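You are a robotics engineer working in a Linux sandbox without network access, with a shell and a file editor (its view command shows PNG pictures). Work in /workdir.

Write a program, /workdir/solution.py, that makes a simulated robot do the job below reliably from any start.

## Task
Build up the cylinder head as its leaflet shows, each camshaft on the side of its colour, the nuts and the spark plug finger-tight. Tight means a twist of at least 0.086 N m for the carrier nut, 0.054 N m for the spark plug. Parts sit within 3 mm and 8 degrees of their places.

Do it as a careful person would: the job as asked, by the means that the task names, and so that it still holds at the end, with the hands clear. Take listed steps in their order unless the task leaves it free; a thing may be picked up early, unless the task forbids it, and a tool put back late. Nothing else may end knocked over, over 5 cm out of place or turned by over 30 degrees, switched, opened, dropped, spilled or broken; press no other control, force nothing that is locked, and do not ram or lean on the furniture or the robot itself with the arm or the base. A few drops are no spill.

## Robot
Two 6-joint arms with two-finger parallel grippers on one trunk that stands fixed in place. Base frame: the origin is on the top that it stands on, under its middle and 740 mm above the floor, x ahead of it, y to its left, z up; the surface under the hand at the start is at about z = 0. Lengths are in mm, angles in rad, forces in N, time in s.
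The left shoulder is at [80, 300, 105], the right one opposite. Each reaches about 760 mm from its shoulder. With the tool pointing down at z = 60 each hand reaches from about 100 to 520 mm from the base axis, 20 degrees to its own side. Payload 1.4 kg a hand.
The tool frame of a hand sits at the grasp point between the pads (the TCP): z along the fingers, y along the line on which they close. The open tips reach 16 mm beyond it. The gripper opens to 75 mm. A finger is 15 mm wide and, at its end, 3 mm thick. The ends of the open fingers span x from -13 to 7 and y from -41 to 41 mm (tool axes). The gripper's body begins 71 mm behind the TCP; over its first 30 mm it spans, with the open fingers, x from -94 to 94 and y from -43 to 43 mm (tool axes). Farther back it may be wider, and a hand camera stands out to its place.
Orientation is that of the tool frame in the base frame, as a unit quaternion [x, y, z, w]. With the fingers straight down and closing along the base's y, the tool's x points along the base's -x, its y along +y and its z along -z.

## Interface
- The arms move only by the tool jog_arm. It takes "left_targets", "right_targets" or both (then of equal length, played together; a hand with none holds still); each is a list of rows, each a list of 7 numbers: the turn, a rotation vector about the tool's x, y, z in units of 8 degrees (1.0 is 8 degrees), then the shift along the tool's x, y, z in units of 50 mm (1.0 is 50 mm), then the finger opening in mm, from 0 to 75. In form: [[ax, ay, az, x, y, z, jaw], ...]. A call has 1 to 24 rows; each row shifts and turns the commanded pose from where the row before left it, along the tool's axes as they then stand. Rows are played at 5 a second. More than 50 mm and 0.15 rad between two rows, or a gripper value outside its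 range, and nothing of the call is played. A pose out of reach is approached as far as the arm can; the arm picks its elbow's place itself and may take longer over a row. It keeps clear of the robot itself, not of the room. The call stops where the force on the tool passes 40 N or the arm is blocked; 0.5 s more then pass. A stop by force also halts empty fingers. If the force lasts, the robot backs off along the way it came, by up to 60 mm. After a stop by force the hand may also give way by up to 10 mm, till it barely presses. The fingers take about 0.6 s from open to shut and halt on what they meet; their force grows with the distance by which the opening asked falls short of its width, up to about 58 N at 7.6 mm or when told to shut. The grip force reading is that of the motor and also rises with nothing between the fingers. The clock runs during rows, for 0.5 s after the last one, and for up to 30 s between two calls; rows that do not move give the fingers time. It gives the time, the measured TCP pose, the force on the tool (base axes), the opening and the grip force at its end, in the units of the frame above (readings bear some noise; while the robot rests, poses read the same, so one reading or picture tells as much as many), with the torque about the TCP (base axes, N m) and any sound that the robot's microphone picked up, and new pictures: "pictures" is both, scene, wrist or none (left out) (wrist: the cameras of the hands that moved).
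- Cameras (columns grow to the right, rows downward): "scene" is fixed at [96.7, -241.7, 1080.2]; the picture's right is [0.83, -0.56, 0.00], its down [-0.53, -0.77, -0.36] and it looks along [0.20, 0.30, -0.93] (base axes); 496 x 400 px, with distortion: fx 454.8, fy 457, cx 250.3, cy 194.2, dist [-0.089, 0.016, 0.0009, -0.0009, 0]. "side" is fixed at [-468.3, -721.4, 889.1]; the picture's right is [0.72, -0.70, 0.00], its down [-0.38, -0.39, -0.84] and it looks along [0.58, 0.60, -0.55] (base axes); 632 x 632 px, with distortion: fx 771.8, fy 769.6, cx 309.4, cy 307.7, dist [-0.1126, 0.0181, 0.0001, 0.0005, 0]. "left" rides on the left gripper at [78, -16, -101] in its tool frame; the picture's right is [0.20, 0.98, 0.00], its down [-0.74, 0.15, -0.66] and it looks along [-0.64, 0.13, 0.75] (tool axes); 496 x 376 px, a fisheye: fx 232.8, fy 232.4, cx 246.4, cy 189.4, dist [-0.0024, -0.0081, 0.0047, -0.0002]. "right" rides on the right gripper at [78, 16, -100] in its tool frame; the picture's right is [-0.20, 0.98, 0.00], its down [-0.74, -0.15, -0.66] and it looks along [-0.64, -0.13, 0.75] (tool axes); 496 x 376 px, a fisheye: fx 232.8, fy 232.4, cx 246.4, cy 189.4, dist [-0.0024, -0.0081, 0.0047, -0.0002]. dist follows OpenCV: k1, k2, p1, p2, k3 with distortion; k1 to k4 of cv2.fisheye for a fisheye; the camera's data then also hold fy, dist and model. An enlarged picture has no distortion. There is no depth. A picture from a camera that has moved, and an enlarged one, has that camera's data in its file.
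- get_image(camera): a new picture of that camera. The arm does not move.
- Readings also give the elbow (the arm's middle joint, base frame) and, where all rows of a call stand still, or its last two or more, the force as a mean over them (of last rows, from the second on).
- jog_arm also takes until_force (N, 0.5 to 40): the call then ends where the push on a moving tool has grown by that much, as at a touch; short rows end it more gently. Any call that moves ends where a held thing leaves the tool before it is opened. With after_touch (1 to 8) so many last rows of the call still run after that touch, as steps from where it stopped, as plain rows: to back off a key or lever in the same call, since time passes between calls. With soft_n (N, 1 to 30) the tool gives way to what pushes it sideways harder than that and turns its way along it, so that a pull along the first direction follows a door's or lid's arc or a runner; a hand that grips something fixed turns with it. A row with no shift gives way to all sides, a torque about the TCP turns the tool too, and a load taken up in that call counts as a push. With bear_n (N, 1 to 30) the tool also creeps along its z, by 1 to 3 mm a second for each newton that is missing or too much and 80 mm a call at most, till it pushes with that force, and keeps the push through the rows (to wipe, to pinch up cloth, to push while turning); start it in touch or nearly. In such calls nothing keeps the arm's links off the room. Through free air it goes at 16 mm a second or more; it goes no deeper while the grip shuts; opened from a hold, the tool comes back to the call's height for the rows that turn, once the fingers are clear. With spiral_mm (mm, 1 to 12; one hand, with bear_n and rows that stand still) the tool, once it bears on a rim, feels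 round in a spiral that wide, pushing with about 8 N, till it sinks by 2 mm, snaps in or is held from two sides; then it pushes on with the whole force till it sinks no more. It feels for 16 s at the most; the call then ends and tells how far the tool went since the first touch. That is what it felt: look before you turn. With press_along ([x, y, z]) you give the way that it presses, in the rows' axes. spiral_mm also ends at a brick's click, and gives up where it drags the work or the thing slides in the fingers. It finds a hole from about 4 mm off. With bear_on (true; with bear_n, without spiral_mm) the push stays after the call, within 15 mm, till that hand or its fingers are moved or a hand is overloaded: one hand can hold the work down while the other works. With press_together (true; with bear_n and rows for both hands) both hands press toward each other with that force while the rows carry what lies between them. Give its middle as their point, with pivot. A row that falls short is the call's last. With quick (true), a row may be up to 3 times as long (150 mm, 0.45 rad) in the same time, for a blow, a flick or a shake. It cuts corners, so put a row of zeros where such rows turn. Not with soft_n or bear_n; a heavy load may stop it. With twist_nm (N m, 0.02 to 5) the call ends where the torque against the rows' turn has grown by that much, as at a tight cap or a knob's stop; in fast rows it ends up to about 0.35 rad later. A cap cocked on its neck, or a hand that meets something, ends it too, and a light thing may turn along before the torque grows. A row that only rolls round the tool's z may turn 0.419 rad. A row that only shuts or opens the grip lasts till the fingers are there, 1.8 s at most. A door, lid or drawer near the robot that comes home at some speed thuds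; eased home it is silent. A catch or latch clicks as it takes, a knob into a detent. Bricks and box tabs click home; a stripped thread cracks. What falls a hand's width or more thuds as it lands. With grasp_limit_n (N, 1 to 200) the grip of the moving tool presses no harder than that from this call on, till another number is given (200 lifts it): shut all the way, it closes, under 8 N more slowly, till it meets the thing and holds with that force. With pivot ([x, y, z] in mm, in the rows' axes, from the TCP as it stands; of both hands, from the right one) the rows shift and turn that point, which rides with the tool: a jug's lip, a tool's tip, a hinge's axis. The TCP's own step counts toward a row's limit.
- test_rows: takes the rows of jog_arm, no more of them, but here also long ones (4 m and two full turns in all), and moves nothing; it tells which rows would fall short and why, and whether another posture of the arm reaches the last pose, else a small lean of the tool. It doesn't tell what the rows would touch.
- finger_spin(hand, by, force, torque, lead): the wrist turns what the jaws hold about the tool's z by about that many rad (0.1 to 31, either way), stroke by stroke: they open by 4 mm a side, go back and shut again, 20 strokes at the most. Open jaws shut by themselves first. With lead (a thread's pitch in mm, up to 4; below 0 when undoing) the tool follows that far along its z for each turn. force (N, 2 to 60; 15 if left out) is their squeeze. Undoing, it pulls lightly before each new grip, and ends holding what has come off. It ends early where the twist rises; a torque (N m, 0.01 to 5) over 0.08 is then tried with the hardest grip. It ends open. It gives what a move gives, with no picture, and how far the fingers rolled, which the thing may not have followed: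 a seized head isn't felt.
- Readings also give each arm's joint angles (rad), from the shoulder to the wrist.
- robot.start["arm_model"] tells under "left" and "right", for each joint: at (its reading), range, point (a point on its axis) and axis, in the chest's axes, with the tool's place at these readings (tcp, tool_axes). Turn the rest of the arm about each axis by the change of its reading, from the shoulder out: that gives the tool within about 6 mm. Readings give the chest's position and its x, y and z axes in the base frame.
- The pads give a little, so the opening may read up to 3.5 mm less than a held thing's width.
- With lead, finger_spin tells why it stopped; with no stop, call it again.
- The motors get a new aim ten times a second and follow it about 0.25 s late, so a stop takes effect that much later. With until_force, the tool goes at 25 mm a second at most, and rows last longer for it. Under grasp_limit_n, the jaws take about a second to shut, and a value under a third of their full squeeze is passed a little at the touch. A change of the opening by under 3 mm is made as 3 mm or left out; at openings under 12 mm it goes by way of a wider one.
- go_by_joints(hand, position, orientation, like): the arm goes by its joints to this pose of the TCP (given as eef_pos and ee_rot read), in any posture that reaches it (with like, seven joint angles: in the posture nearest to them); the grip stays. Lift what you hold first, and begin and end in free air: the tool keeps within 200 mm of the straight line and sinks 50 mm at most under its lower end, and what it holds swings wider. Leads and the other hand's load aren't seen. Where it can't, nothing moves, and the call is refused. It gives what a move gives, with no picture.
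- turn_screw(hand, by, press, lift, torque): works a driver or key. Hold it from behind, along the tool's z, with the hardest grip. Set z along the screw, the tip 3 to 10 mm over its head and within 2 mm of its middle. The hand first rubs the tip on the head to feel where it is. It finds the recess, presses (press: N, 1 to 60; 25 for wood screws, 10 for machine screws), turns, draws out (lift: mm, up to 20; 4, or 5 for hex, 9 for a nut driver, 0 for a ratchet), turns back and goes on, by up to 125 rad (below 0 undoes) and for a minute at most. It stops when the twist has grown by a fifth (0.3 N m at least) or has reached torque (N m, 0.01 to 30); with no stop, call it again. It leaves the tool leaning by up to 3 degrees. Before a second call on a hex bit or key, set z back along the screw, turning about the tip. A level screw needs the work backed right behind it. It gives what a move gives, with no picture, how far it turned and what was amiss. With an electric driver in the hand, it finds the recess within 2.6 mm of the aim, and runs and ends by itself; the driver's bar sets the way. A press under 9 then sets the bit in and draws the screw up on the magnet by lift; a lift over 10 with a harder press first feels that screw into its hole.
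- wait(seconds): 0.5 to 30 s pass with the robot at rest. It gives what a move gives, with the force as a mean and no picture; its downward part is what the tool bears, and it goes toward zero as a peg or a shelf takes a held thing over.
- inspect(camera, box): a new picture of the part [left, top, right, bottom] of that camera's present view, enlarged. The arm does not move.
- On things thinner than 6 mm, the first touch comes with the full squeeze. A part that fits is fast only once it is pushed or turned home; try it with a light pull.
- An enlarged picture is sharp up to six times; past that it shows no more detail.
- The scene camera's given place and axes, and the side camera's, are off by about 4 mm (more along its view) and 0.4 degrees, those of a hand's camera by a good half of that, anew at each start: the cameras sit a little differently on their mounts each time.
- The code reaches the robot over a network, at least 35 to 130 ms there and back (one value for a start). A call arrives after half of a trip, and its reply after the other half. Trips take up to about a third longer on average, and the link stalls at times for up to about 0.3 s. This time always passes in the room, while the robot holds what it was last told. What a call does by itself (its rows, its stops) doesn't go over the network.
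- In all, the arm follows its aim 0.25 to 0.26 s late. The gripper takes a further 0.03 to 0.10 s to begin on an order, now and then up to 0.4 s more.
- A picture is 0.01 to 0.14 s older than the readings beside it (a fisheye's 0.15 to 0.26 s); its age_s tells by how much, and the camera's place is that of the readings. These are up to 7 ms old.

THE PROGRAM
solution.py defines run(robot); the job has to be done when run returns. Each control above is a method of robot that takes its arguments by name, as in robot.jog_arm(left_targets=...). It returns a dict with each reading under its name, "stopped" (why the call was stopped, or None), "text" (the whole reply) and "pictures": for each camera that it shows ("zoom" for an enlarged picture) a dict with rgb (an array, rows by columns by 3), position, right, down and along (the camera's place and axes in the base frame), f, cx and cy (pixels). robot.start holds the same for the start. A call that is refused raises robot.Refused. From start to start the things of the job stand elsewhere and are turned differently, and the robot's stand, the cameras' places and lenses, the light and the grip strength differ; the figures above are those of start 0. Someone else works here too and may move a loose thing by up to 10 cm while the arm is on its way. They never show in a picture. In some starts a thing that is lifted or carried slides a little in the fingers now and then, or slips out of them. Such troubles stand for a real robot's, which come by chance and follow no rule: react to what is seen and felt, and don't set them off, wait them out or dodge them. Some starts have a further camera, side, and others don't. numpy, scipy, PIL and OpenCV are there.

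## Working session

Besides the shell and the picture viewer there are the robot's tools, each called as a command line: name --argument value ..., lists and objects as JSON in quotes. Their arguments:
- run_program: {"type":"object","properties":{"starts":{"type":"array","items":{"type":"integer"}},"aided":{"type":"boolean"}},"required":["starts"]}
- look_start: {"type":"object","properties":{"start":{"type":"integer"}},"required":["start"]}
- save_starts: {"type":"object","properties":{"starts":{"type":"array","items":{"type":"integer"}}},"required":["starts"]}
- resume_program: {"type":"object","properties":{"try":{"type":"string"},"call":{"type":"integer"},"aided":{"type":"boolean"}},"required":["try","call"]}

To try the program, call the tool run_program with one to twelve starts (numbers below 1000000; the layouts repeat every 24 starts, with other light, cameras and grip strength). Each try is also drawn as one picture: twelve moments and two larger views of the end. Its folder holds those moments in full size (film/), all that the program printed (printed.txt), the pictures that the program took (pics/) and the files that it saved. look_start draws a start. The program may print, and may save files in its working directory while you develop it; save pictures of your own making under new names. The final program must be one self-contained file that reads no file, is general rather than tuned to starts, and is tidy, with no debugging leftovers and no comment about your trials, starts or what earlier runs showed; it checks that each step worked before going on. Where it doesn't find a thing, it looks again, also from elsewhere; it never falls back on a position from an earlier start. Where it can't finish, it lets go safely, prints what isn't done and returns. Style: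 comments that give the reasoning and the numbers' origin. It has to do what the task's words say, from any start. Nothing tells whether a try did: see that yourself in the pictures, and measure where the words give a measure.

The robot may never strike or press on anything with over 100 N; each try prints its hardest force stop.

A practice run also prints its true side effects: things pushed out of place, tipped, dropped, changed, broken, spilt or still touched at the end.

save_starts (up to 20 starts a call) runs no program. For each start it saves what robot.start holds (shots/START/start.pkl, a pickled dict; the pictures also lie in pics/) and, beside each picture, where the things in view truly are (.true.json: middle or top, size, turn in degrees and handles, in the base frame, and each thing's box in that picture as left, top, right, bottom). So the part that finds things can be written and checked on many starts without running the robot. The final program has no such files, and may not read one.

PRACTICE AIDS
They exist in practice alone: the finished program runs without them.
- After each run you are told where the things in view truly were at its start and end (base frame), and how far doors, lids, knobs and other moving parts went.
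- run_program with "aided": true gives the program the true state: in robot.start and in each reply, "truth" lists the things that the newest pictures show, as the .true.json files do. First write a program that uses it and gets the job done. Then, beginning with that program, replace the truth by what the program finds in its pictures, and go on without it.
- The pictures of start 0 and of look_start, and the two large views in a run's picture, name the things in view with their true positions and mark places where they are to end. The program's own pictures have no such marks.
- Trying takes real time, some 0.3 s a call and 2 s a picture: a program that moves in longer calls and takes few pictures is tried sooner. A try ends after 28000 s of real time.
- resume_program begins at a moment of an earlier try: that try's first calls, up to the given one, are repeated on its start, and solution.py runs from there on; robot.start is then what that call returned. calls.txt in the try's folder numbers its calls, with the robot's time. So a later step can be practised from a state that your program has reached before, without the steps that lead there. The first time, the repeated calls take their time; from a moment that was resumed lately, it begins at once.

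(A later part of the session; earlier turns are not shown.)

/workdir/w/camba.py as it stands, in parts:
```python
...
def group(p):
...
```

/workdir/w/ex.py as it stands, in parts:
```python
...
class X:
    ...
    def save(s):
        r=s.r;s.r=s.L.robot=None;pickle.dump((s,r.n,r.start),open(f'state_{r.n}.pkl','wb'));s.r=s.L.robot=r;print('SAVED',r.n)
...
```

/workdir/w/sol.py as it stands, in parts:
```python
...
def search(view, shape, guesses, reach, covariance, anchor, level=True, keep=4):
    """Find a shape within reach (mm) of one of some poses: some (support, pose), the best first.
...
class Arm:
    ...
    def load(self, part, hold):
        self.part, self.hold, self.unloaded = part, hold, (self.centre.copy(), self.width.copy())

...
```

```bash
cd /workdir/runs; cat > ../w/crop.py <<'EOF'
from PIL import Image, ImageDraw
import glob,re,json
import numpy as np
def num(f): return int(re.search(r'(\d+)_zoom',f).group(1))
def strip(d,P,lo,hi,R0=32,k=12,size=130,far=350):
    fs=sorted(glob.glob(f'/workdir/runs/{d}/pics/*_zoom.png'),key=num); N=num(fs[-1]); out=[]
    for f in fs:
        n=num(f)
        if not lo*N<=n<=hi*N: continue
        j=json.load(open(f.replace('png','json'))); v=np.array(P,float)-np.array(j['position']); z=v@j['along']
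        if z<=0: continue
        u=j['cx']+j['f']*(v@j['right'])/z; w=j['cy']+j['f']*(v@j['down'])/z
        im=Image.open(f); R=j['f']*R0/z
        if 0.5*R<u<im.width-0.5*R and 0.5*R<w<im.height-0.5*R and z<far: out.append((n,im.crop((int(u-R),int(w-R),int(u+R),int(w+R))).resize((size,size))))
    W=Image.new('RGB',(k*size,size+18))
    for c,i in enumerate(np.linspace(0,len(out)-1,min(k,len(out))).astype(int)):
        W.paste(out[i][1],(c*size,18)); ImageDraw.Draw(W).text((c*size+2,3),f'{d[-3:]}:{out[i][0]}',fill=(255,255,0))
    return W
def stack(rows,path):
    W=Image.new('RGB',(max(r.width for r in rows),sum(r.height for r in rows))); y=0
    for r in rows: W.paste(r,(0,y)); y+=r.height
    W.save(path)
EOF
cd ../w; python3 - <<'EOF'
from crop import *
stack([strip('058_start256',(365,132,105),0.35,0.65),
 strip('058_start251',(304,28,122),0.9,1,22),
 strip('058_start258',(150,291,9),0.0,0.7,90,far=1500),
 strip('058_start258',(361,169,9),0.0,0.7,90,far=1500),
 strip('058_start255',(447,353,34),0.0,0.6,110,far=1500),
 strip('058_start255',(131,102,18),0.0,0.6,110,far=1500)],'chk058.png')
EOF
```

```text
(no output)
```

View /workdir/w/chk058.png

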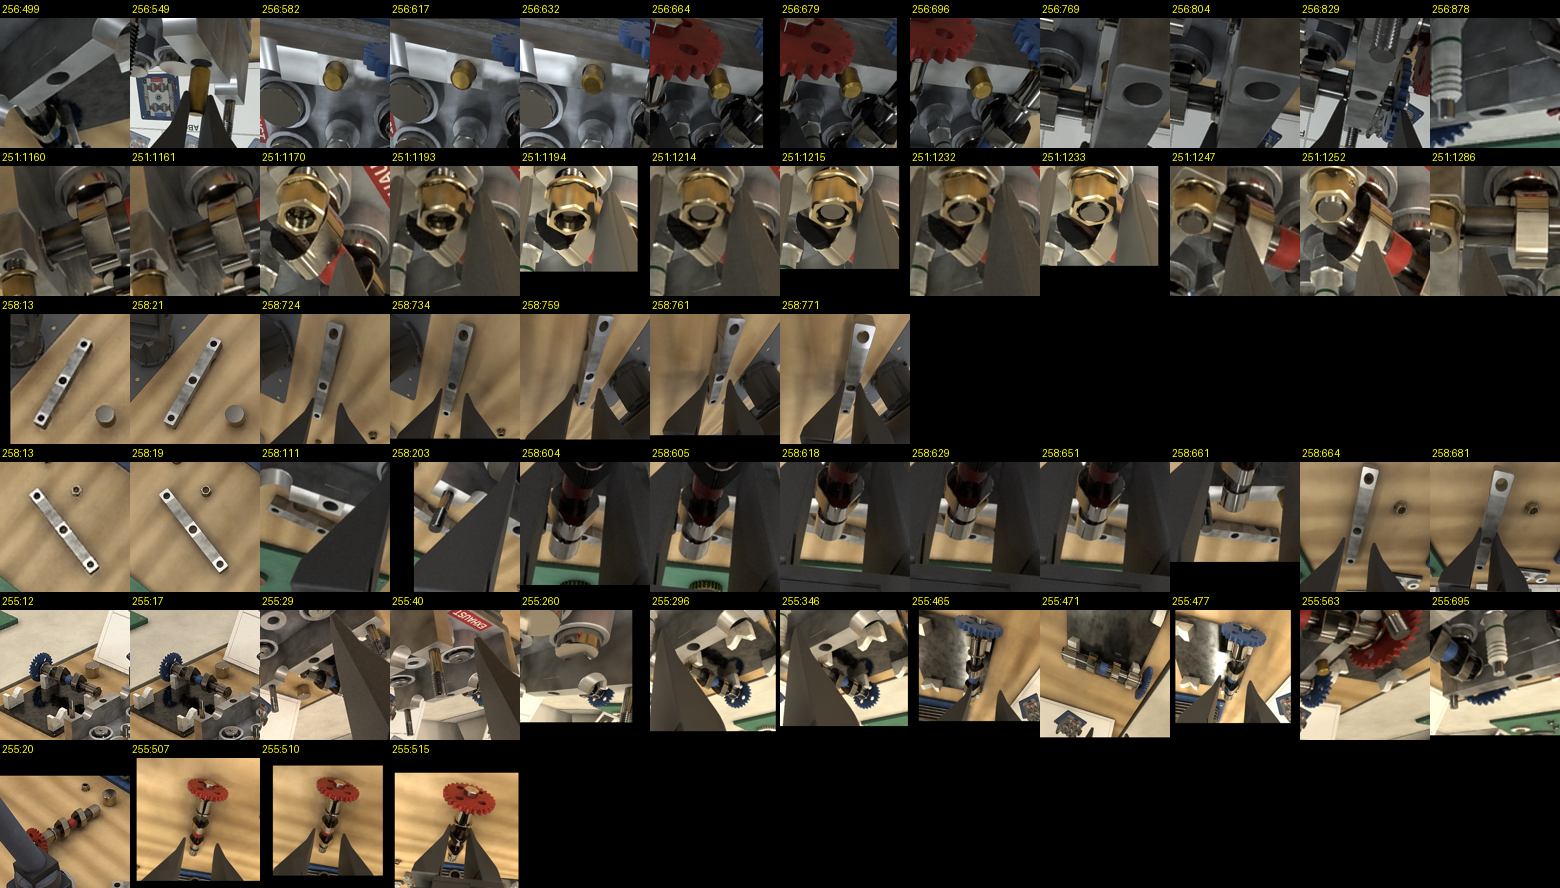

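run_program --starts '[260,261,262,263,264,265,266,267,268,269]' --aided false

```text
start 260: the program ran to its end; ended at 2057 s after 1014 calls; force stops 0; side effects: none; picture: runs/059_start260/film.png
truly, at the start (base frame, mm): blue inlet camshaft middle [408.0, 588.0, 34.0], turned -93.0 degrees; red exhaust camshaft middle [324.0, 591.0, 34.0], turned -93.0 degrees; bucket tappet middle [149.0, 650.0, 11.0], turned -118.0 degrees; bucket tappet middle [166.0, 573.0, 11.0], turned 164.0 degrees; bucket tappet middle [262.0, 511.0, 11.0], turned 74.0 degrees; bucket tappet middle [231.0, 404.0, 11.0], turned 39.0 degrees; dowel pin middle [474.0, 118.0, 12.0], turned -26.0 degrees; cam carrier middle [524.0, 415.0, 9.0], turned -10.0 degrees; dowel pin middle [435.0, 166.0, 12.0], turned 126.0 degrees; cam carrier middle [204.0, 222.0, 9.0], turned 37.0 degrees; carrier nut middle [326.0, 86.0, 6.0], turned 93.0 degrees; carrier nut middle [327.0, 203.0, 6.0], turned 101.0 degrees; carrier nut middle [438.0, 222.0, 6.0], turned -146.0 degrees; carrier nut middle [296.0, 131.0, 6.0], turned -21.0 degrees; spark plug middle [498.0, 178.0, 48.0], turned -90.0 degrees; gearbox mainshaft middle [365.0, -200.0, 104.0], turned -90.0 degrees
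truly, at the end (base frame, mm): blue inlet camshaft middle [402.0, 389.0, 98.0], turned -90.0 degrees; red exhaust camshaft middle [327.0, 388.0, 98.0], turned -90.0 degrees; bucket tappet middle [327.0, 399.0, 73.0], turned -133.0 degrees; bucket tappet middle [327.0, 360.0, 73.0], turned 119.0 degrees; bucket tappet middle [403.0, 400.0, 73.0], turned -31.0 degrees; bucket tappet middle [403.0, 361.0, 73.0], turned 40.0 degrees; dowel pin middle [365.0, 432.0, 99.0], turned -12.0 degrees; cam carrier middle [365.0, 328.0, 107.0], turned -90.0 degrees; dowel pin middle [365.0, 328.0, 99.0], turned 156.0 degrees; cam carrier middle [364.0, 432.0, 107.0], turned 90.0 degrees; carrier nut middle [304.0, 328.0, 122.0], turned -131.0 degrees; carrier nut middle [304.0, 432.0, 122.0], turned 154.0 degrees; carrier nut middle [426.0, 328.0, 122.0], turned -71.0 degrees; carrier nut middle [426.0, 432.0, 122.0], turned 49.0 degrees; spark plug middle [365.0, 380.0, 99.0], turned 0.0 degrees
A spark plug is home, at a twist of 0.13 N m.
A nut is home, at a twist of 0.15 N m.
A nut is home, at a twist of 0.13 N m.
A nut is home, at a twist of 0.15 N m.
A nut is home, at a twist of 0.13 N m.
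The head is built up.

start 261: the program ran to its end; ended at 2468 s after 1201 calls; force stops 0; side effects: none; picture: runs/059_start261/film.png
truly, at the start (base frame, mm): blue inlet camshaft middle [442.0, 257.0, 34.0], turned -91.0 degrees; red exhaust camshaft middle [358.0, 259.0, 34.0], turned -91.0 degrees; bucket tappet middle [275.0, 210.0, 11.0], turned -5.0 degrees; bucket tappet middle [298.0, 269.0, 11.0], turned -54.0 degrees; bucket tappet middle [193.0, 77.0, 11.0], turned -95.0 degrees; bucket tappet middle [528.0, 92.0, 11.0], turned 93.0 degrees; dowel pin middle [602.0, -164.0, 12.0], turned 31.0 degrees; cam carrier middle [473.0, -8.0, 9.0], turned -25.0 degrees; cam carrier middle [335.0, -112.0, 9.0], turned 60.0 degrees; carrier nut middle [536.0, -243.0, 6.0], turned -76.0 degrees; carrier nut middle [538.0, 36.0, 6.0], turned -79.0 degrees; carrier nut middle [79.0, -99.0, 6.0], turned 159.0 degrees; carrier nut middle [299.0, -181.0, 6.0], turned 15.0 degrees; spark plug middle [502.0, -192.0, 48.0], turned -93.0 degrees; large golden gear middle [377.0, -285.0, 19.0], turned -90.0 degrees; camshaft rest middle [400.0, 250.0, 16.0], turned -91.0 degrees
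truly, at the end (base frame, mm): blue inlet camshaft middle [403.0, 88.0, 98.0], turned -90.0 degrees; red exhaust camshaft middle [326.0, 89.0, 98.0], turned -90.0 degrees; bucket tappet middle [403.0, 99.0, 73.0], turned -81.0 degrees; bucket tappet middle [326.0, 99.0, 73.0], turned -99.0 degrees; bucket tappet middle [327.0, 61.0, 73.0], turned -95.0 degrees; bucket tappet middle [403.0, 61.0, 73.0], turned 63.0 degrees; dowel pin middle [365.0, 132.0, 99.0], turned 31.0 degrees; cam carrier middle [365.0, 28.0, 107.0], turned -90.0 degrees; cam carrier middle [365.0, 132.0, 107.0], turned 90.0 degrees; carrier nut middle [426.0, 132.0, 122.0], turned 64.0 degrees; carrier nut middle [426.0, 28.0, 122.0], turned 4.0 degrees; carrier nut middle [304.0, 28.0, 122.0], turned -71.0 degrees; carrier nut middle [304.0, 132.0, 122.0], turned 65.0 degrees; spark plug middle [365.0, 80.0, 99.0], turned -1.0 degrees
A spark plug is home, at a twist of 0.16 N m.
A nut is home, at a twist of 0.15 N m.
A nut is home, at a twist of 0.15 N m.
A nut is home, at a twist of 0.15 N m.
A nut is home, at a twist of 0.17 N m.
The head is built up.

start 262: the program ran to its end; ended at 2342 s after 1186 calls; force stops 0; side effects: none; picture: runs/059_start262/film.png
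truly, at the start (base frame, mm): blue inlet camshaft middle [222.0, 107.0, 23.0], turned 2.0 degrees; red exhaust camshaft middle [428.0, 309.0, 34.0], turned -86.0 degrees; bucket tappet middle [503.0, 94.0, 11.0], turned 148.0 degrees; bucket tappet middle [246.0, 201.0, 11.0], turned 28.0 degrees; bucket tappet middle [197.0, 317.0, 11.0], turned -35.0 degrees; bucket tappet middle [139.0, 7.0, 11.0], turned 49.0 degrees; dowel pin middle [417.0, -140.0, 12.0], turned -156.0 degrees; cam carrier middle [354.0, -56.0, 9.0], turned -99.0 degrees; dowel pin middle [515.0, 15.0, 12.0], turned -34.0 degrees; cam carrier middle [279.0, -129.0, 9.0], turned 75.0 degrees; carrier nut middle [243.0, -25.0, 6.0], turned -154.0 degrees; carrier nut middle [168.0, -99.0, 6.0], turned 97.0 degrees; carrier nut middle [256.0, -187.0, 6.0], turned -99.0 degrees; carrier nut middle [130.0, 194.0, 6.0], turned 24.0 degrees; spark plug middle [483.0, -118.0, 48.0], turned -107.0 degrees; large golden gear middle [377.0, -285.0, 19.0], turned -90.0 degrees
truly, at the end (base frame, mm): blue inlet camshaft middle [403.0, 89.0, 98.0], turned -89.0 degrees; red exhaust camshaft middle [328.0, 88.0, 98.0], turned -90.0 degrees; bucket tappet middle [403.0, 61.0, 73.0], turned 178.0 degrees; bucket tappet middle [403.0, 99.0, 73.0], turned -48.0 degrees; bucket tappet middle [327.0, 99.0, 73.0], turned -140.0 degrees; bucket tappet middle [327.0, 61.0, 73.0], turned 96.0 degrees; dowel pin middle [365.0, 132.0, 99.0], turned -142.0 degrees; cam carrier middle [365.0, 27.0, 107.0], turned -90.0 degrees; dowel pin middle [365.0, 28.0, 99.0], turned 55.0 degrees; cam carrier middle [365.0, 133.0, 107.0], turned 90.0 degrees; carrier nut middle [426.0, 28.0, 122.0], turned -116.0 degrees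; carrier nut middle [426.0, 132.0, 122.0], turned -176.0 degrees; carrier nut middle [304.0, 28.0, 122.0], turned -26.0 degrees; carrier nut middle [304.0, 132.0, 122.0], turned 4.0 degrees; spark plug middle [365.0, 80.0, 99.0], turned -29.0 degrees
Setback: the tappet is not where it was.
A spark plug is home, at a twist of 0.13 N m.
Setback: the left arm was stopped: stopped in row 4 (left hand): the held thing left the tool; the commanded pose is now the measured one.
A nut is home, at a twist of 0.16 N m.
A nut is home, at a twist of 0.17 N m.
A nut is home, at a twist of 0.14 N m.
A nut is home, at a twist of 0.12 N m.
The head is built up.

start 263: the program ran to its end; ended at 2354 s after 1326 calls; force stops 0; side effects: none; picture: runs/059_start263/film.png
truly, at the start (base frame, mm): blue inlet camshaft middle [462.0, 292.0, 34.0], turned -92.0 degrees; red exhaust camshaft middle [221.0, 126.0, 23.0], turned 10.0 degrees; bucket tappet middle [178.0, 46.0, 11.0], turned 0.0 degrees; bucket tappet middle [394.0, -32.0, 11.0], turned 103.0 degrees; bucket tappet middle [289.0, 192.0, 11.0], turned 3.0 degrees; bucket tappet middle [201.0, 237.0, 11.0], turned -75.0 degrees; dowel pin middle [402.0, -189.0, 12.0], turned 160.0 degrees; cam carrier middle [140.0, -29.0, 9.0], turned 112.0 degrees; dowel pin middle [210.0, -133.0, 12.0], turned -146.0 degrees; cam carrier middle [381.0, -103.0, 9.0], turned 63.0 degrees; carrier nut middle [219.0, 34.0, 6.0], turned 45.0 degrees; carrier nut middle [274.0, -136.0, 6.0], turned 2.0 degrees; carrier nut middle [102.0, -105.0, 6.0], turned -45.0 degrees; carrier nut middle [203.0, 191.0, 6.0], turned 85.0 degrees; spark plug middle [490.0, -161.0, 48.0], turned -94.0 degrees; large golden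 gear middle [377.0, -285.0, 19.0], turned -90.0 degrees
truly, at the end (base frame, mm): blue inlet camshaft middle [402.0, 88.0, 98.0], turned -90.0 degrees; red exhaust camshaft middle [326.0, 88.0, 98.0], turned -90.0 degrees; bucket tappet middle [327.0, 61.0, 73.0], turned 15.0 degrees; bucket tappet middle [403.0, 61.0, 73.0], turned -33.0 degrees; bucket tappet middle [403.0, 99.0, 73.0], turned -133.0 degrees; bucket tappet middle [327.0, 99.0, 73.0], turned -60.0 degrees; dowel pin middle [365.0, 28.0, 99.0], turned -155.0 degrees; cam carrier middle [365.0, 133.0, 107.0], turned -90.0 degrees; dowel pin middle [365.0, 132.0, 99.0], turned -116.0 degrees; cam carrier middle [364.0, 29.0, 107.0], turned 90.0 degrees; carrier nut middle [426.0, 28.0, 122.0], turned 97.0 degrees; carrier nut middle [426.0, 132.0, 122.0], turned 19.0 degrees; carrier nut middle [304.0, 28.0, 122.0], turned 49.0 degrees; carrier nut middle [304.0, 132.0, 122.0], turned -176.0 degrees; spark plug middle [365.0, 80.0, 99.0], turned -3.0 degrees
A spark plug is home, at a twist of 0.13 N m.
A nut is home, at a twist of 0.20 N m.
A nut is home, at a twist of 0.13 N m.
A nut is home, at a twist of 0.22 N m.
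A nut is home, at a twist of 0.21 N m.
The head is built up.

start 264: the program ran to its end; ended at 2415 s after 1227 calls; force stops 0; side effects: none; picture: runs/059_start264/film.png
truly, at the start (base frame, mm): blue inlet camshaft middle [490.0, 107.0, 18.0], turned -109.0 degrees; red exhaust camshaft middle [371.0, 313.0, 34.0], turned -95.0 degrees; bucket tappet middle [577.0, 384.0, 11.0], turned 123.0 degrees; bucket tappet middle [173.0, 110.0, 11.0], turned 6.0 degrees; bucket tappet middle [214.0, 401.0, 11.0], turned 178.0 degrees; bucket tappet middle [278.0, 384.0, 11.0], turned -106.0 degrees; dowel pin middle [321.0, -3.0, 12.0], turned -107.0 degrees; cam carrier middle [637.0, -156.0, 9.0], turned -88.0 degrees; dowel pin middle [255.0, -98.0, 12.0], turned -17.0 degrees; cam carrier middle [162.0, -38.0, 9.0], turned -27.0 degrees; carrier nut middle [162.0, -196.0, 6.0], turned -83.0 degrees; carrier nut middle [248.0, 128.0, 6.0], turned -142.0 degrees; carrier nut middle [407.0, -32.0, 6.0], turned -116.0 degrees; carrier nut middle [202.0, 233.0, 6.0], turned 136.0 degrees; spark plug middle [498.0, -82.0, 48.0], turned -101.0 degrees; double sliding gear middle [370.0, -330.0, 29.0], turned -90.0 degrees
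truly, at the end (base frame, mm): blue inlet camshaft middle [403.0, 138.0, 98.0], turned -90.0 degrees; red exhaust camshaft middle [327.0, 139.0, 98.0], turned -89.0 degrees; bucket tappet middle [328.0, 149.0, 73.0], turned 18.0 degrees; bucket tappet middle [403.0, 111.0, 73.0], turned 141.0 degrees; bucket tappet middle [327.0, 110.0, 73.0], turned 178.0 degrees; bucket tappet middle [403.0, 149.0, 73.0], turned 164.0 degrees; dowel pin middle [365.0, 78.0, 99.0], turned -46.0 degrees; cam carrier middle [365.0, 182.0, 107.0], turned 90.0 degrees; dowel pin middle [365.0, 182.0, 99.0], turned 13.0 degrees; cam carrier middle [366.0, 79.0, 107.0], turned 90.0 degrees; carrier nut middle [304.0, 78.0, 122.0], turned 4.0 degrees; carrier nut middle [304.0, 182.0, 122.0], turned -115.0 degrees; carrier nut middle [426.0, 78.0, 122.0], turned -116.0 degrees; carrier nut middle [426.0, 182.0, 122.0], turned -101.0 degrees; spark plug middle [365.0, 130.0, 99.0], turned -30.0 degrees
A spark plug is home, at a twist of 0.13 N m.
Setback: the left arm was stopped: stopped in row 6 (left hand): the held thing left the tool; the commanded pose is now the measured one.
A nut is home, at a twist of 0.13 N m.
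A nut is home, at a twist of 0.17 N m.
A nut is home, at a twist of 0.15 N m.
A nut is home, at a twist of 0.19 N m.
The head is built up.

start 265: the program ran to its end; ended at 2412 s after 1189 calls; force stops 0; side effects: none; picture: runs/059_start265/film.png
truly, at the start (base frame, mm): blue inlet camshaft middle [439.0, 273.0, 34.0], turned -92.0 degrees; red exhaust camshaft middle [355.0, 276.0, 34.0], turned -92.0 degrees; bucket tappet middle [511.0, 327.0, 11.0], turned 85.0 degrees; bucket tappet middle [388.0, 384.0, 11.0], turned -6.0 degrees; bucket tappet middle [158.0, 44.0, 11.0], turned -123.0 degrees; bucket tappet middle [232.0, 30.0, 11.0], turned 144.0 degrees; dowel pin middle [503.0, -171.0, 12.0], turned -22.0 degrees; cam carrier middle [352.0, -60.0, 9.0], turned -104.0 degrees; dowel pin middle [209.0, 75.0, 12.0], turned -25.0 degrees; cam carrier middle [578.0, -214.0, 9.0], turned -100.0 degrees; carrier nut middle [120.0, -155.0, 6.0], turned -93.0 degrees; carrier nut middle [321.0, -202.0, 6.0], turned 37.0 degrees; carrier nut middle [494.0, 11.0, 6.0], turned 157.0 degrees; carrier nut middle [175.0, 250.0, 6.0], turned -19.0 degrees; spark plug middle [484.0, -130.0, 48.0], turned -91.0 degrees; large golden gear middle [377.0, -285.0, 19.0], turned -90.0 degrees
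truly, at the end (base frame, mm): blue inlet camshaft middle [402.0, 88.0, 98.0], turned -90.0 degrees; red exhaust camshaft middle [328.0, 88.0, 98.0], turned -90.0 degrees; bucket tappet middle [327.0, 61.0, 73.0], turned 26.0 degrees; bucket tappet middle [327.0, 99.0, 73.0], turned -140.0 degrees; bucket tappet middle [403.0, 99.0, 73.0], turned -122.0 degrees; bucket tappet middle [403.0, 61.0, 73.0], turned -51.0 degrees; dowel pin middle [365.0, 132.0, 99.0], turned 8.0 degrees; cam carrier middle [365.0, 29.0, 107.0], turned -90.0 degrees; dowel pin middle [365.0, 28.0, 99.0], turned 66.0 degrees; cam carrier middle [365.0, 132.0, 107.0], turned 90.0 degrees; carrier nut middle [304.0, 28.0, 122.0], turned 5.0 degrees; carrier nut middle [426.0, 132.0, 122.0], turned 124.0 degrees; carrier nut middle [426.0, 28.0, 122.0], turned -115.0 degrees; carrier nut middle [304.0, 132.0, 122.0], turned -55.0 degrees; spark plug middle [365.0, 80.0, 99.0], turned -14.0 degrees
A spark plug is home, at a twist of 0.13 N m.
A nut is home, at a twist of 0.14 N m.
A nut is home, at a twist of 0.17 N m.
A nut is home, at a twist of 0.17 N m.
A nut is home, at a twist of 0.15 N m.
The head is built up.

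start 266: the program ran to its end; ended at 2416 s after 1155 calls; force stops 0; side effects: none; picture: runs/059_start266/film.png
truly, at the start (base frame, mm): blue inlet camshaft middle [353.0, 529.0, 34.0], turned -92.0 degrees; red exhaust camshaft middle [269.0, 532.0, 34.0], turned -92.0 degrees; bucket tappet middle [446.0, 319.0, 11.0], turned 4.0 degrees; bucket tappet middle [199.0, 478.0, 11.0], turned -165.0 degrees; bucket tappet middle [158.0, 535.0, 11.0], turned -59.0 degrees; bucket tappet middle [435.0, 543.0, 11.0], turned -24.0 degrees; dowel pin middle [333.0, 407.0, 22.0], turned -141.0 degrees; cam carrier middle [161.0, 372.0, 9.0], turned 173.0 degrees; dowel pin middle [442.0, 205.0, 12.0], turned -92.0 degrees; cam carrier middle [328.0, 233.0, 9.0], turned -90.0 degrees; carrier nut middle [189.0, 236.0, 6.0], turned -136.0 degrees; carrier nut middle [311.0, 95.0, 6.0], turned 51.0 degrees; carrier nut middle [269.0, 156.0, 6.0], turned -64.0 degrees; carrier nut middle [184.0, 95.0, 6.0], turned -34.0 degrees; spark plug middle [402.0, 88.0, 48.0], turned -111.0 degrees; gearbox mainshaft middle [315.0, -250.0, 104.0], turned -90.0 degrees
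truly, at the end (base frame, mm): blue inlet camshaft middle [352.0, 338.0, 98.0], turned -90.0 degrees; red exhaust camshaft middle [276.0, 339.0, 98.0], turned -90.0 degrees; bucket tappet middle [353.0, 311.0, 73.0], turned 48.0 degrees; bucket tappet middle [352.0, 349.0, 73.0], turned 45.0 degrees; bucket tappet middle [277.0, 311.0, 73.0], turned -104.0 degrees; bucket tappet middle [277.0, 349.0, 73.0], turned -8.0 degrees; cam carrier middle [315.0, 382.0, 107.0], turned 90.0 degrees; dowel pin middle [315.0, 382.0, 99.0], turned -76.0 degrees; cam carrier middle [315.0, 278.0, 107.0], turned -90.0 degrees; carrier nut middle [254.0, 382.0, 122.0], turned -26.0 degrees; carrier nut middle [376.0, 382.0, 122.0], turned 110.0 degrees; carrier nut middle [376.0, 278.0, 122.0], turned 79.0 degrees; carrier nut middle [254.0, 278.0, 122.0], turned 109.0 degrees; spark plug middle [315.0, 330.0, 99.0], turned -14.0 degrees; end cover middle [245.0, -610.0, 14.0], turned -90.0 degrees
Setback: the tappet is not where it was.
A spark plug is home, at a twist of 0.13 N m.
Setback: the dowel is not where it was.
A nut is home, at a twist of 0.13 N m.
A nut is home, at a twist of 0.16 N m.
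A nut is home, at a twist of 0.14 N m.
A nut is home, at a twist of 0.17 N m.
The head is built up.

start 267: the program ran to its end; ended at 2216 s after 1124 calls; force stops 0; side effects: none; picture: runs/059_start267/film.png
truly, at the start (base frame, mm): blue inlet camshaft middle [503.0, 256.0, 34.0], turned -93.0 degrees; red exhaust camshaft middle [420.0, 260.0, 34.0], turned -93.0 degrees; bucket tappet middle [203.0, 308.0, 11.0], turned -31.0 degrees; bucket tappet middle [163.0, 31.0, 11.0], turned -132.0 degrees; bucket tappet middle [124.0, 155.0, 11.0], turned 88.0 degrees; bucket tappet middle [245.0, 180.0, 11.0], turned 91.0 degrees; dowel pin middle [354.0, -58.0, 12.0], turned -30.0 degrees; cam carrier middle [241.0, 29.0, 9.0], turned 25.0 degrees; dowel pin middle [379.0, -183.0, 12.0], turned 134.0 degrees; cam carrier middle [352.0, -124.0, 9.0], turned 72.0 degrees; carrier nut middle [218.0, -120.0, 6.0], turned 82.0 degrees; carrier nut middle [409.0, -41.0, 6.0], turned 83.0 degrees; carrier nut middle [117.0, -109.0, 6.0], turned 81.0 degrees; carrier nut middle [248.0, -170.0, 6.0], turned 20.0 degrees; spark plug middle [477.0, -133.0, 48.0], turned -110.0 degrees; large golden gear middle [377.0, -285.0, 19.0], turned -90.0 degrees
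truly, at the end (base frame, mm): blue inlet camshaft middle [402.0, 88.0, 98.0], turned -90.0 degrees; red exhaust camshaft middle [326.0, 89.0, 98.0], turned -90.0 degrees; bucket tappet middle [327.0, 99.0, 73.0], turned -128.0 degrees; bucket tappet middle [403.0, 100.0, 73.0], turned -147.0 degrees; bucket tappet middle [327.0, 61.0, 73.0], turned 133.0 degrees; bucket tappet middle [403.0, 61.0, 73.0], turned 106.0 degrees; dowel pin middle [365.0, 28.0, 99.0], turned 15.0 degrees; cam carrier middle [365.0, 27.0, 107.0], turned 90.0 degrees; cam carrier middle [365.0, 133.0, 107.0], turned 90.0 degrees; carrier nut middle [304.0, 132.0, 122.0], turned 124.0 degrees; carrier nut middle [426.0, 28.0, 122.0], turned 64.0 degrees; carrier nut middle [304.0, 28.0, 122.0], turned 169.0 degrees; carrier nut middle [426.0, 132.0, 122.0], turned 124.0 degrees; spark plug middle [365.0, 80.0, 99.0], turned -30.0 degrees
Setback: the tappet is not where it was.
A spark plug is home, at a twist of 0.15 N m.
A nut is home, at a twist of 0.14 N m.
A nut is home, at a twist of 0.17 N m.
A nut is home, at a twist of 0.18 N m.
A nut is home, at a twist of 0.19 N m.
The head is built up.

start 268: the program ran to its end; ended at 2836 s after 1484 calls; force stops 0; side effects: none; picture: runs/059_start268/film.png
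truly, at the start (base frame, mm): blue inlet camshaft middle [510.0, 280.0, 34.0], turned -90.0 degrees; red exhaust camshaft middle [189.0, 2.0, 18.0], turned -176.0 degrees; bucket tappet middle [239.0, 286.0, 11.0], turned -106.0 degrees; bucket tappet middle [122.0, 140.0, 11.0], turned -95.0 degrees; bucket tappet middle [241.0, 195.0, 11.0], turned 108.0 degrees; bucket tappet middle [162.0, 277.0, 11.0], turned -129.0 degrees; dowel pin middle [372.0, -184.0, 12.0], turned 7.0 degrees; cam carrier middle [291.0, -101.0, 9.0], turned -125.0 degrees; dowel pin middle [520.0, 157.0, 12.0], turned -54.0 degrees; cam carrier middle [500.0, 18.0, 9.0], turned -18.0 degrees; carrier nut middle [537.0, -213.0, 6.0], turned 51.0 degrees; carrier nut middle [532.0, -126.0, 6.0], turned 19.0 degrees; carrier nut middle [345.0, 194.0, 6.0], turned -3.0 degrees; carrier nut middle [188.0, -115.0, 6.0], turned 138.0 degrees; spark plug middle [459.0, -168.0, 48.0], turned -94.0 degrees; large golden gear middle [377.0, -285.0, 19.0], turned -90.0 degrees
truly, at the end (base frame, mm): blue inlet camshaft middle [404.0, 88.0, 98.0], turned -90.0 degrees; red exhaust camshaft middle [328.0, 89.0, 98.0], turned -90.0 degrees; bucket tappet middle [403.0, 99.0, 73.0], turned 163.0 degrees; bucket tappet middle [327.0, 61.0, 73.0], turned -65.0 degrees; bucket tappet middle [403.0, 61.0, 73.0], turned 168.0 degrees; bucket tappet middle [327.0, 99.0, 73.0], turned 95.0 degrees; cam carrier middle [366.0, 132.0, 107.0], turned -90.0 degrees; dowel pin middle [365.0, 28.0, 99.0], turned -10.0 degrees; cam carrier middle [366.0, 29.0, 107.0], turned 90.0 degrees; carrier nut middle [304.0, 28.0, 122.0], turned 140.0 degrees; carrier nut middle [426.0, 132.0, 122.0], turned 64.0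 degrees; carrier nut middle [426.0, 28.0, 122.0], turned -10.0 degrees; carrier nut middle [304.0, 132.0, 122.0], turned -115.0 degrees; spark plug middle [365.0, 80.0, 99.0], turned -15.0 degrees
Setback: the fingers landed on something by the tappet.
A spark plug is home, at a twist of 0.13 N m.
Setback: the fingers landed on something by the dowel.
A nut is home, at a twist of 0.12 N m.
A nut is home, at a twist of 0.14 N m.
A nut is home, at a twist of 0.15 N m.
A nut is home, at a twist of 0.22 N m.
The head is built up.

start 269: the program ran to its end; ended at 2352 s after 1233 calls; force stops 0; side effects: none; picture: runs/059_start269/film.png
truly, at the start (base frame, mm): blue inlet camshaft middle [400.0, 419.0, 34.0], turned -91.0 degrees; red exhaust camshaft middle [180.0, 300.0, 18.0], turned -97.0 degrees; bucket tappet middle [213.0, 415.0, 11.0], turned -138.0 degrees; bucket tappet middle [476.0, 492.0, 11.0], turned 79.0 degrees; bucket tappet middle [453.0, 163.0, 11.0], turned -118.0 degrees; bucket tappet middle [242.0, 472.0, 11.0], turned 172.0 degrees; dowel pin middle [470.0, 318.0, 12.0], turned 66.0 degrees; cam carrier middle [215.0, 77.0, 9.0], turned -85.0 degrees; dowel pin middle [151.0, 203.0, 12.0], turned 153.0 degrees; cam carrier middle [46.0, 130.0, 9.0], turned 55.0 degrees; carrier nut middle [458.0, 94.0, 6.0], turned 88.0 degrees; carrier nut middle [394.0, 87.0, 6.0], turned 30.0 degrees; carrier nut middle [178.0, 159.0, 6.0], turned -13.0 degrees; carrier nut middle [340.0, 47.0, 6.0], turned 35.0 degrees; spark plug middle [459.0, -29.0, 48.0], turned -97.0 degrees; bronze bush middle [405.0, -238.0, 20.0], turned -90.0 degrees
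truly, at the end (base frame, mm): blue inlet camshaft middle [352.0, 237.0, 98.0], turned -90.0 degrees; red exhaust camshaft middle [276.0, 237.0, 98.0], turned -90.0 degrees; bucket tappet middle [353.0, 249.0, 73.0], turned 101.0 degrees; bucket tappet middle [277.0, 248.0, 73.0], turned 93.0 degrees; bucket tappet middle [353.0, 211.0, 73.0], turned -44.0 degrees; bucket tappet middle [277.0, 211.0, 73.0], turned 83.0 degrees; dowel pin middle [315.0, 282.0, 99.0], turned 66.0 degrees; cam carrier middle [315.0, 178.0, 107.0], turned -90.0 degrees; cam carrier middle [315.0, 282.0, 107.0], turned 90.0 degrees; carrier nut middle [376.0, 282.0, 122.0], turned -161.0 degrees; carrier nut middle [376.0, 178.0, 122.0], turned 19.0 degrees; carrier nut middle [254.0, 282.0, 122.0], turned 79.0 degrees; carrier nut middle [254.0, 178.0, 122.0], turned 80.0 degrees; spark plug middle [315.0, 230.0, 99.0], turned -17.0 degrees
Setback: the tappet is not where it was.
A spark plug is home, at a twist of 0.16 N m.
Setback: the left arm was stopped: stopped in row 6 (left hand): the held thing left the tool; the commanded pose is now the measured one.
A nut is home, at a twist of 0.18 N m.
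A nut is home, at a twist of 0.16 N m.
A nut is home, at a twist of 0.15 N m.
A nut is home, at a twist of 0.16 N m.
The head is built up.
```

```bash
cd /workdir/w; python3 - <<'EOF'
from crop import *
stack([strip('059_start261',(365,28,105),0.3,0.68),
 strip('059_start266',(315,278,105),0.3,0.68),
 strip('059_start267',(365,132,105),0.3,0.68),
 strip('059_start268',(365,132,105),0.3,0.68),
 strip('059_start269',(315,178,105),0.3,0.68)],'chk059.png')
for s in (262,264,269):
    d=f'/workdir/runs/059_start{s}'
    fs=sorted(glob.glob(d+'/pics/*_zoom.png'),key=num); N=num(fs[-1])
    fs=[f for f in fs if 0.3*N<num(f)<0.68*N]
    print(s,len(fs))
    k=14; S=112
    W=Image.new('RGB',(k*S,((len(fs)+k-1)//k)*S))
    for i,f in enumerate(fs):
        im=Image.open(f); im.thumbnail((S,S)); ImageDraw.Draw(im).text((1,1),str(num(f)),fill=(255,255,0)); W.paste(im,((i%k)*S,(i//k)*S))
    W.save(f'slip{s}.png')
EOF
```

```text
262 80
264 80
269 80
```

View /workdir/w/chk059.png

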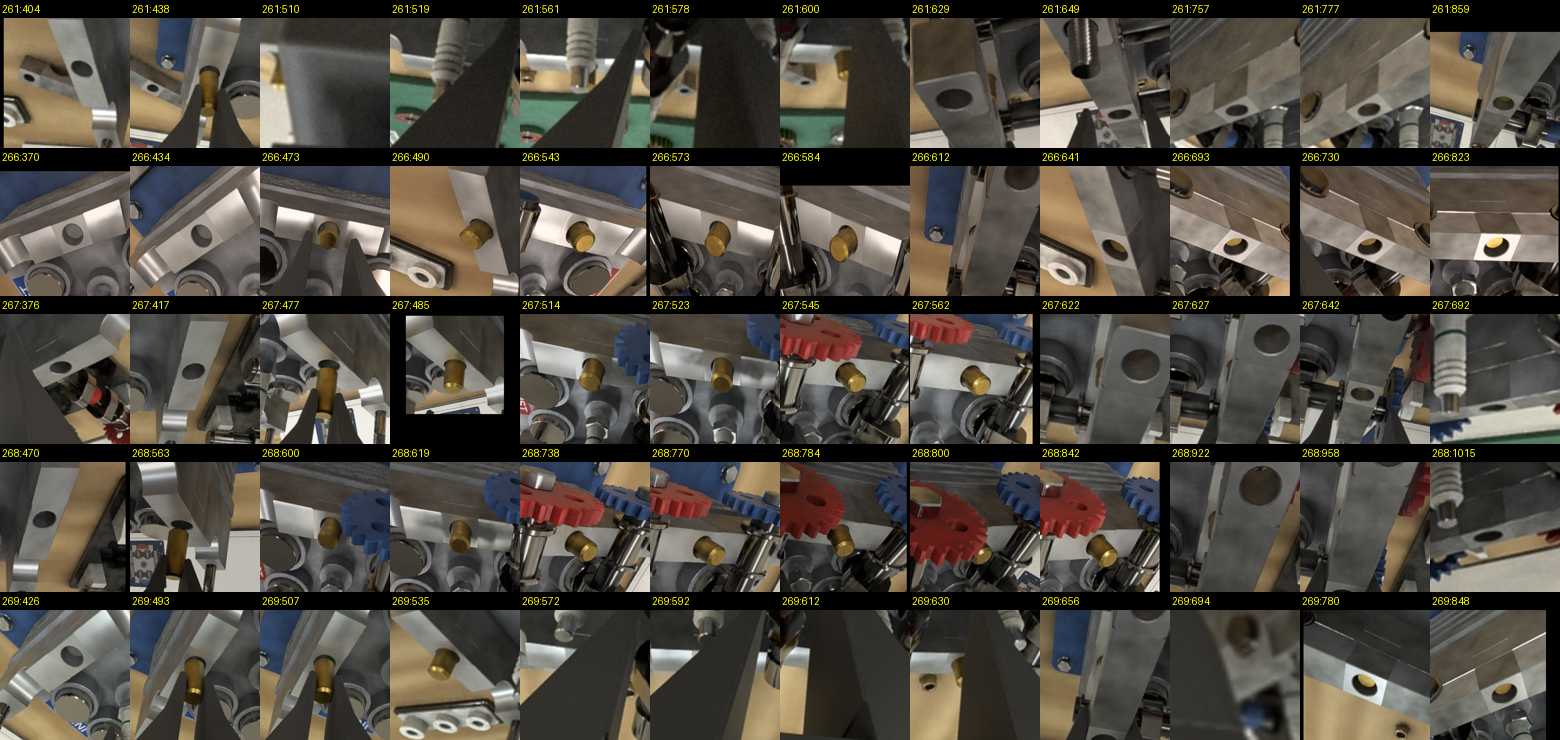

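View /workdir/w/slip262.png

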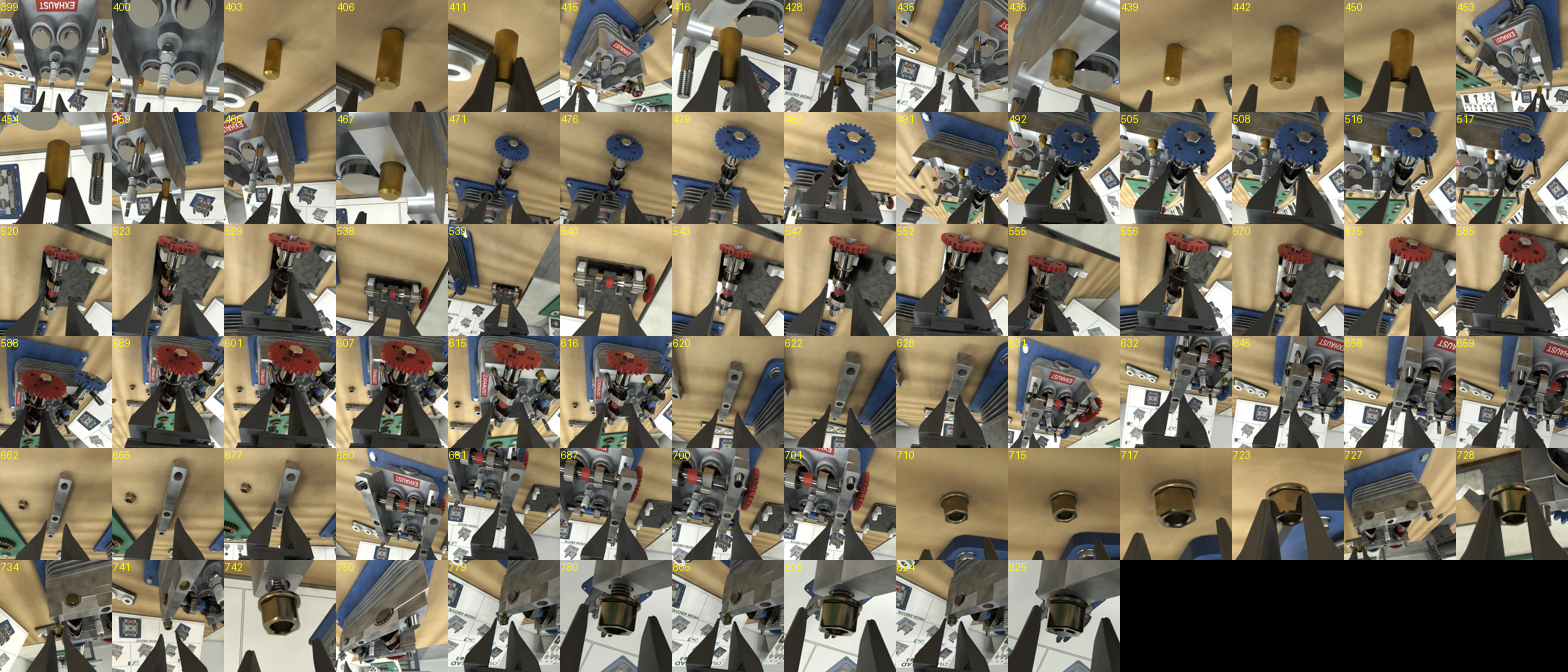

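View /workdir/w/slip264.png

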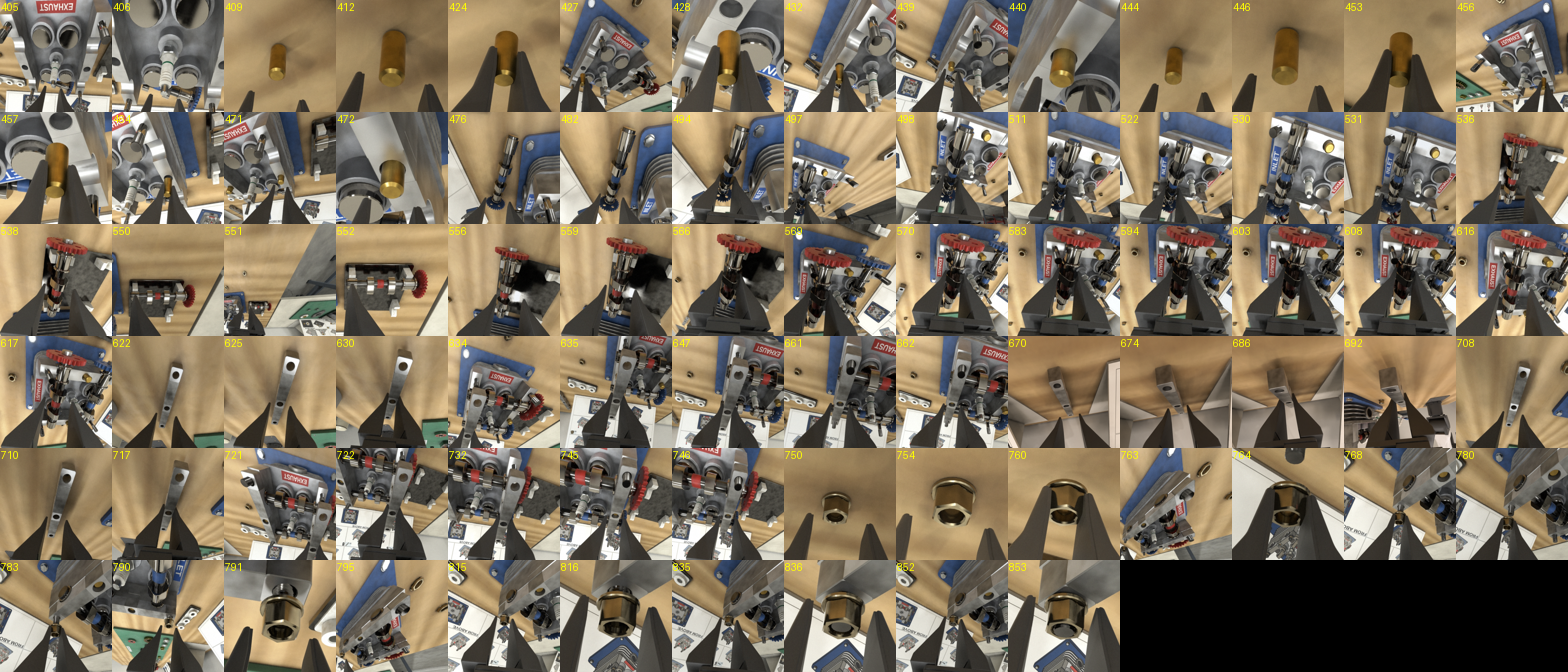

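View /workdir/w/slip269.png

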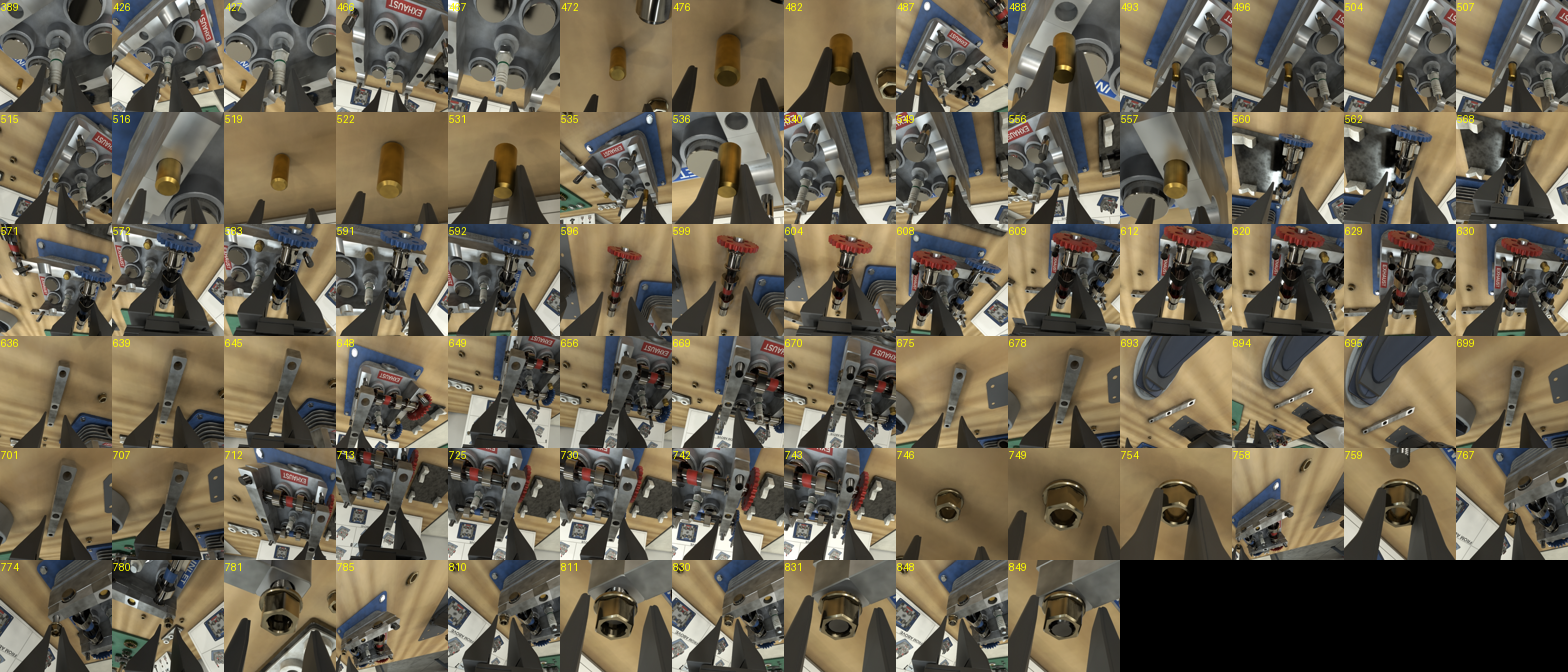

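```bash
cd /workdir; cmp solution.py runs/059_start269/solution.py && cmp solution.py runs/058_start250/solution.py && echo same; grep -n '^import\|^from' solution.py; grep -c 'DEV\|open(' solution.py; cat runs/05[89]*/printed.txt | grep Setback | cut -c1-75 | sort | uniq -c; grep -h -o 'twist of [0-9.]*' runs/05[89]*/printed.txt | sort | sed -n '1p;$p'
```

```text
same
13:import itertools
14:import math
15:from collections import Counter
16:from contextlib import suppress
17:from functools import cached_property, lru_cache
19:import cv2
20:import numpy as np
21:from scipy.optimize import least_squares
22:from scipy.spatial import ConvexHull
23:from scipy.spatial.transform import Rotation
0
      1 Setback: the camshaft is not where it was.
      1 Setback: the dowel is not where it was.
      1 Setback: the fingers landed on something by the carrier.
      1 Setback: the fingers landed on something by the dowel.
      1 Setback: the fingers landed on something by the tappet.
      1 Setback: the left arm was stopped: out of reach.
      1 Setback: the left arm was stopped: stopped in row 21 (left hand): the held 
      1 Setback: the left arm was stopped: stopped in row 4 (left hand): the held t
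      2 Setback: the left arm was stopped: stopped in row 6 (left hand): the held t
      1 Setback: the nut did not screw home.
      5 Setback: the tappet is not where it was.
twist of 0.12
twist of 0.28
```

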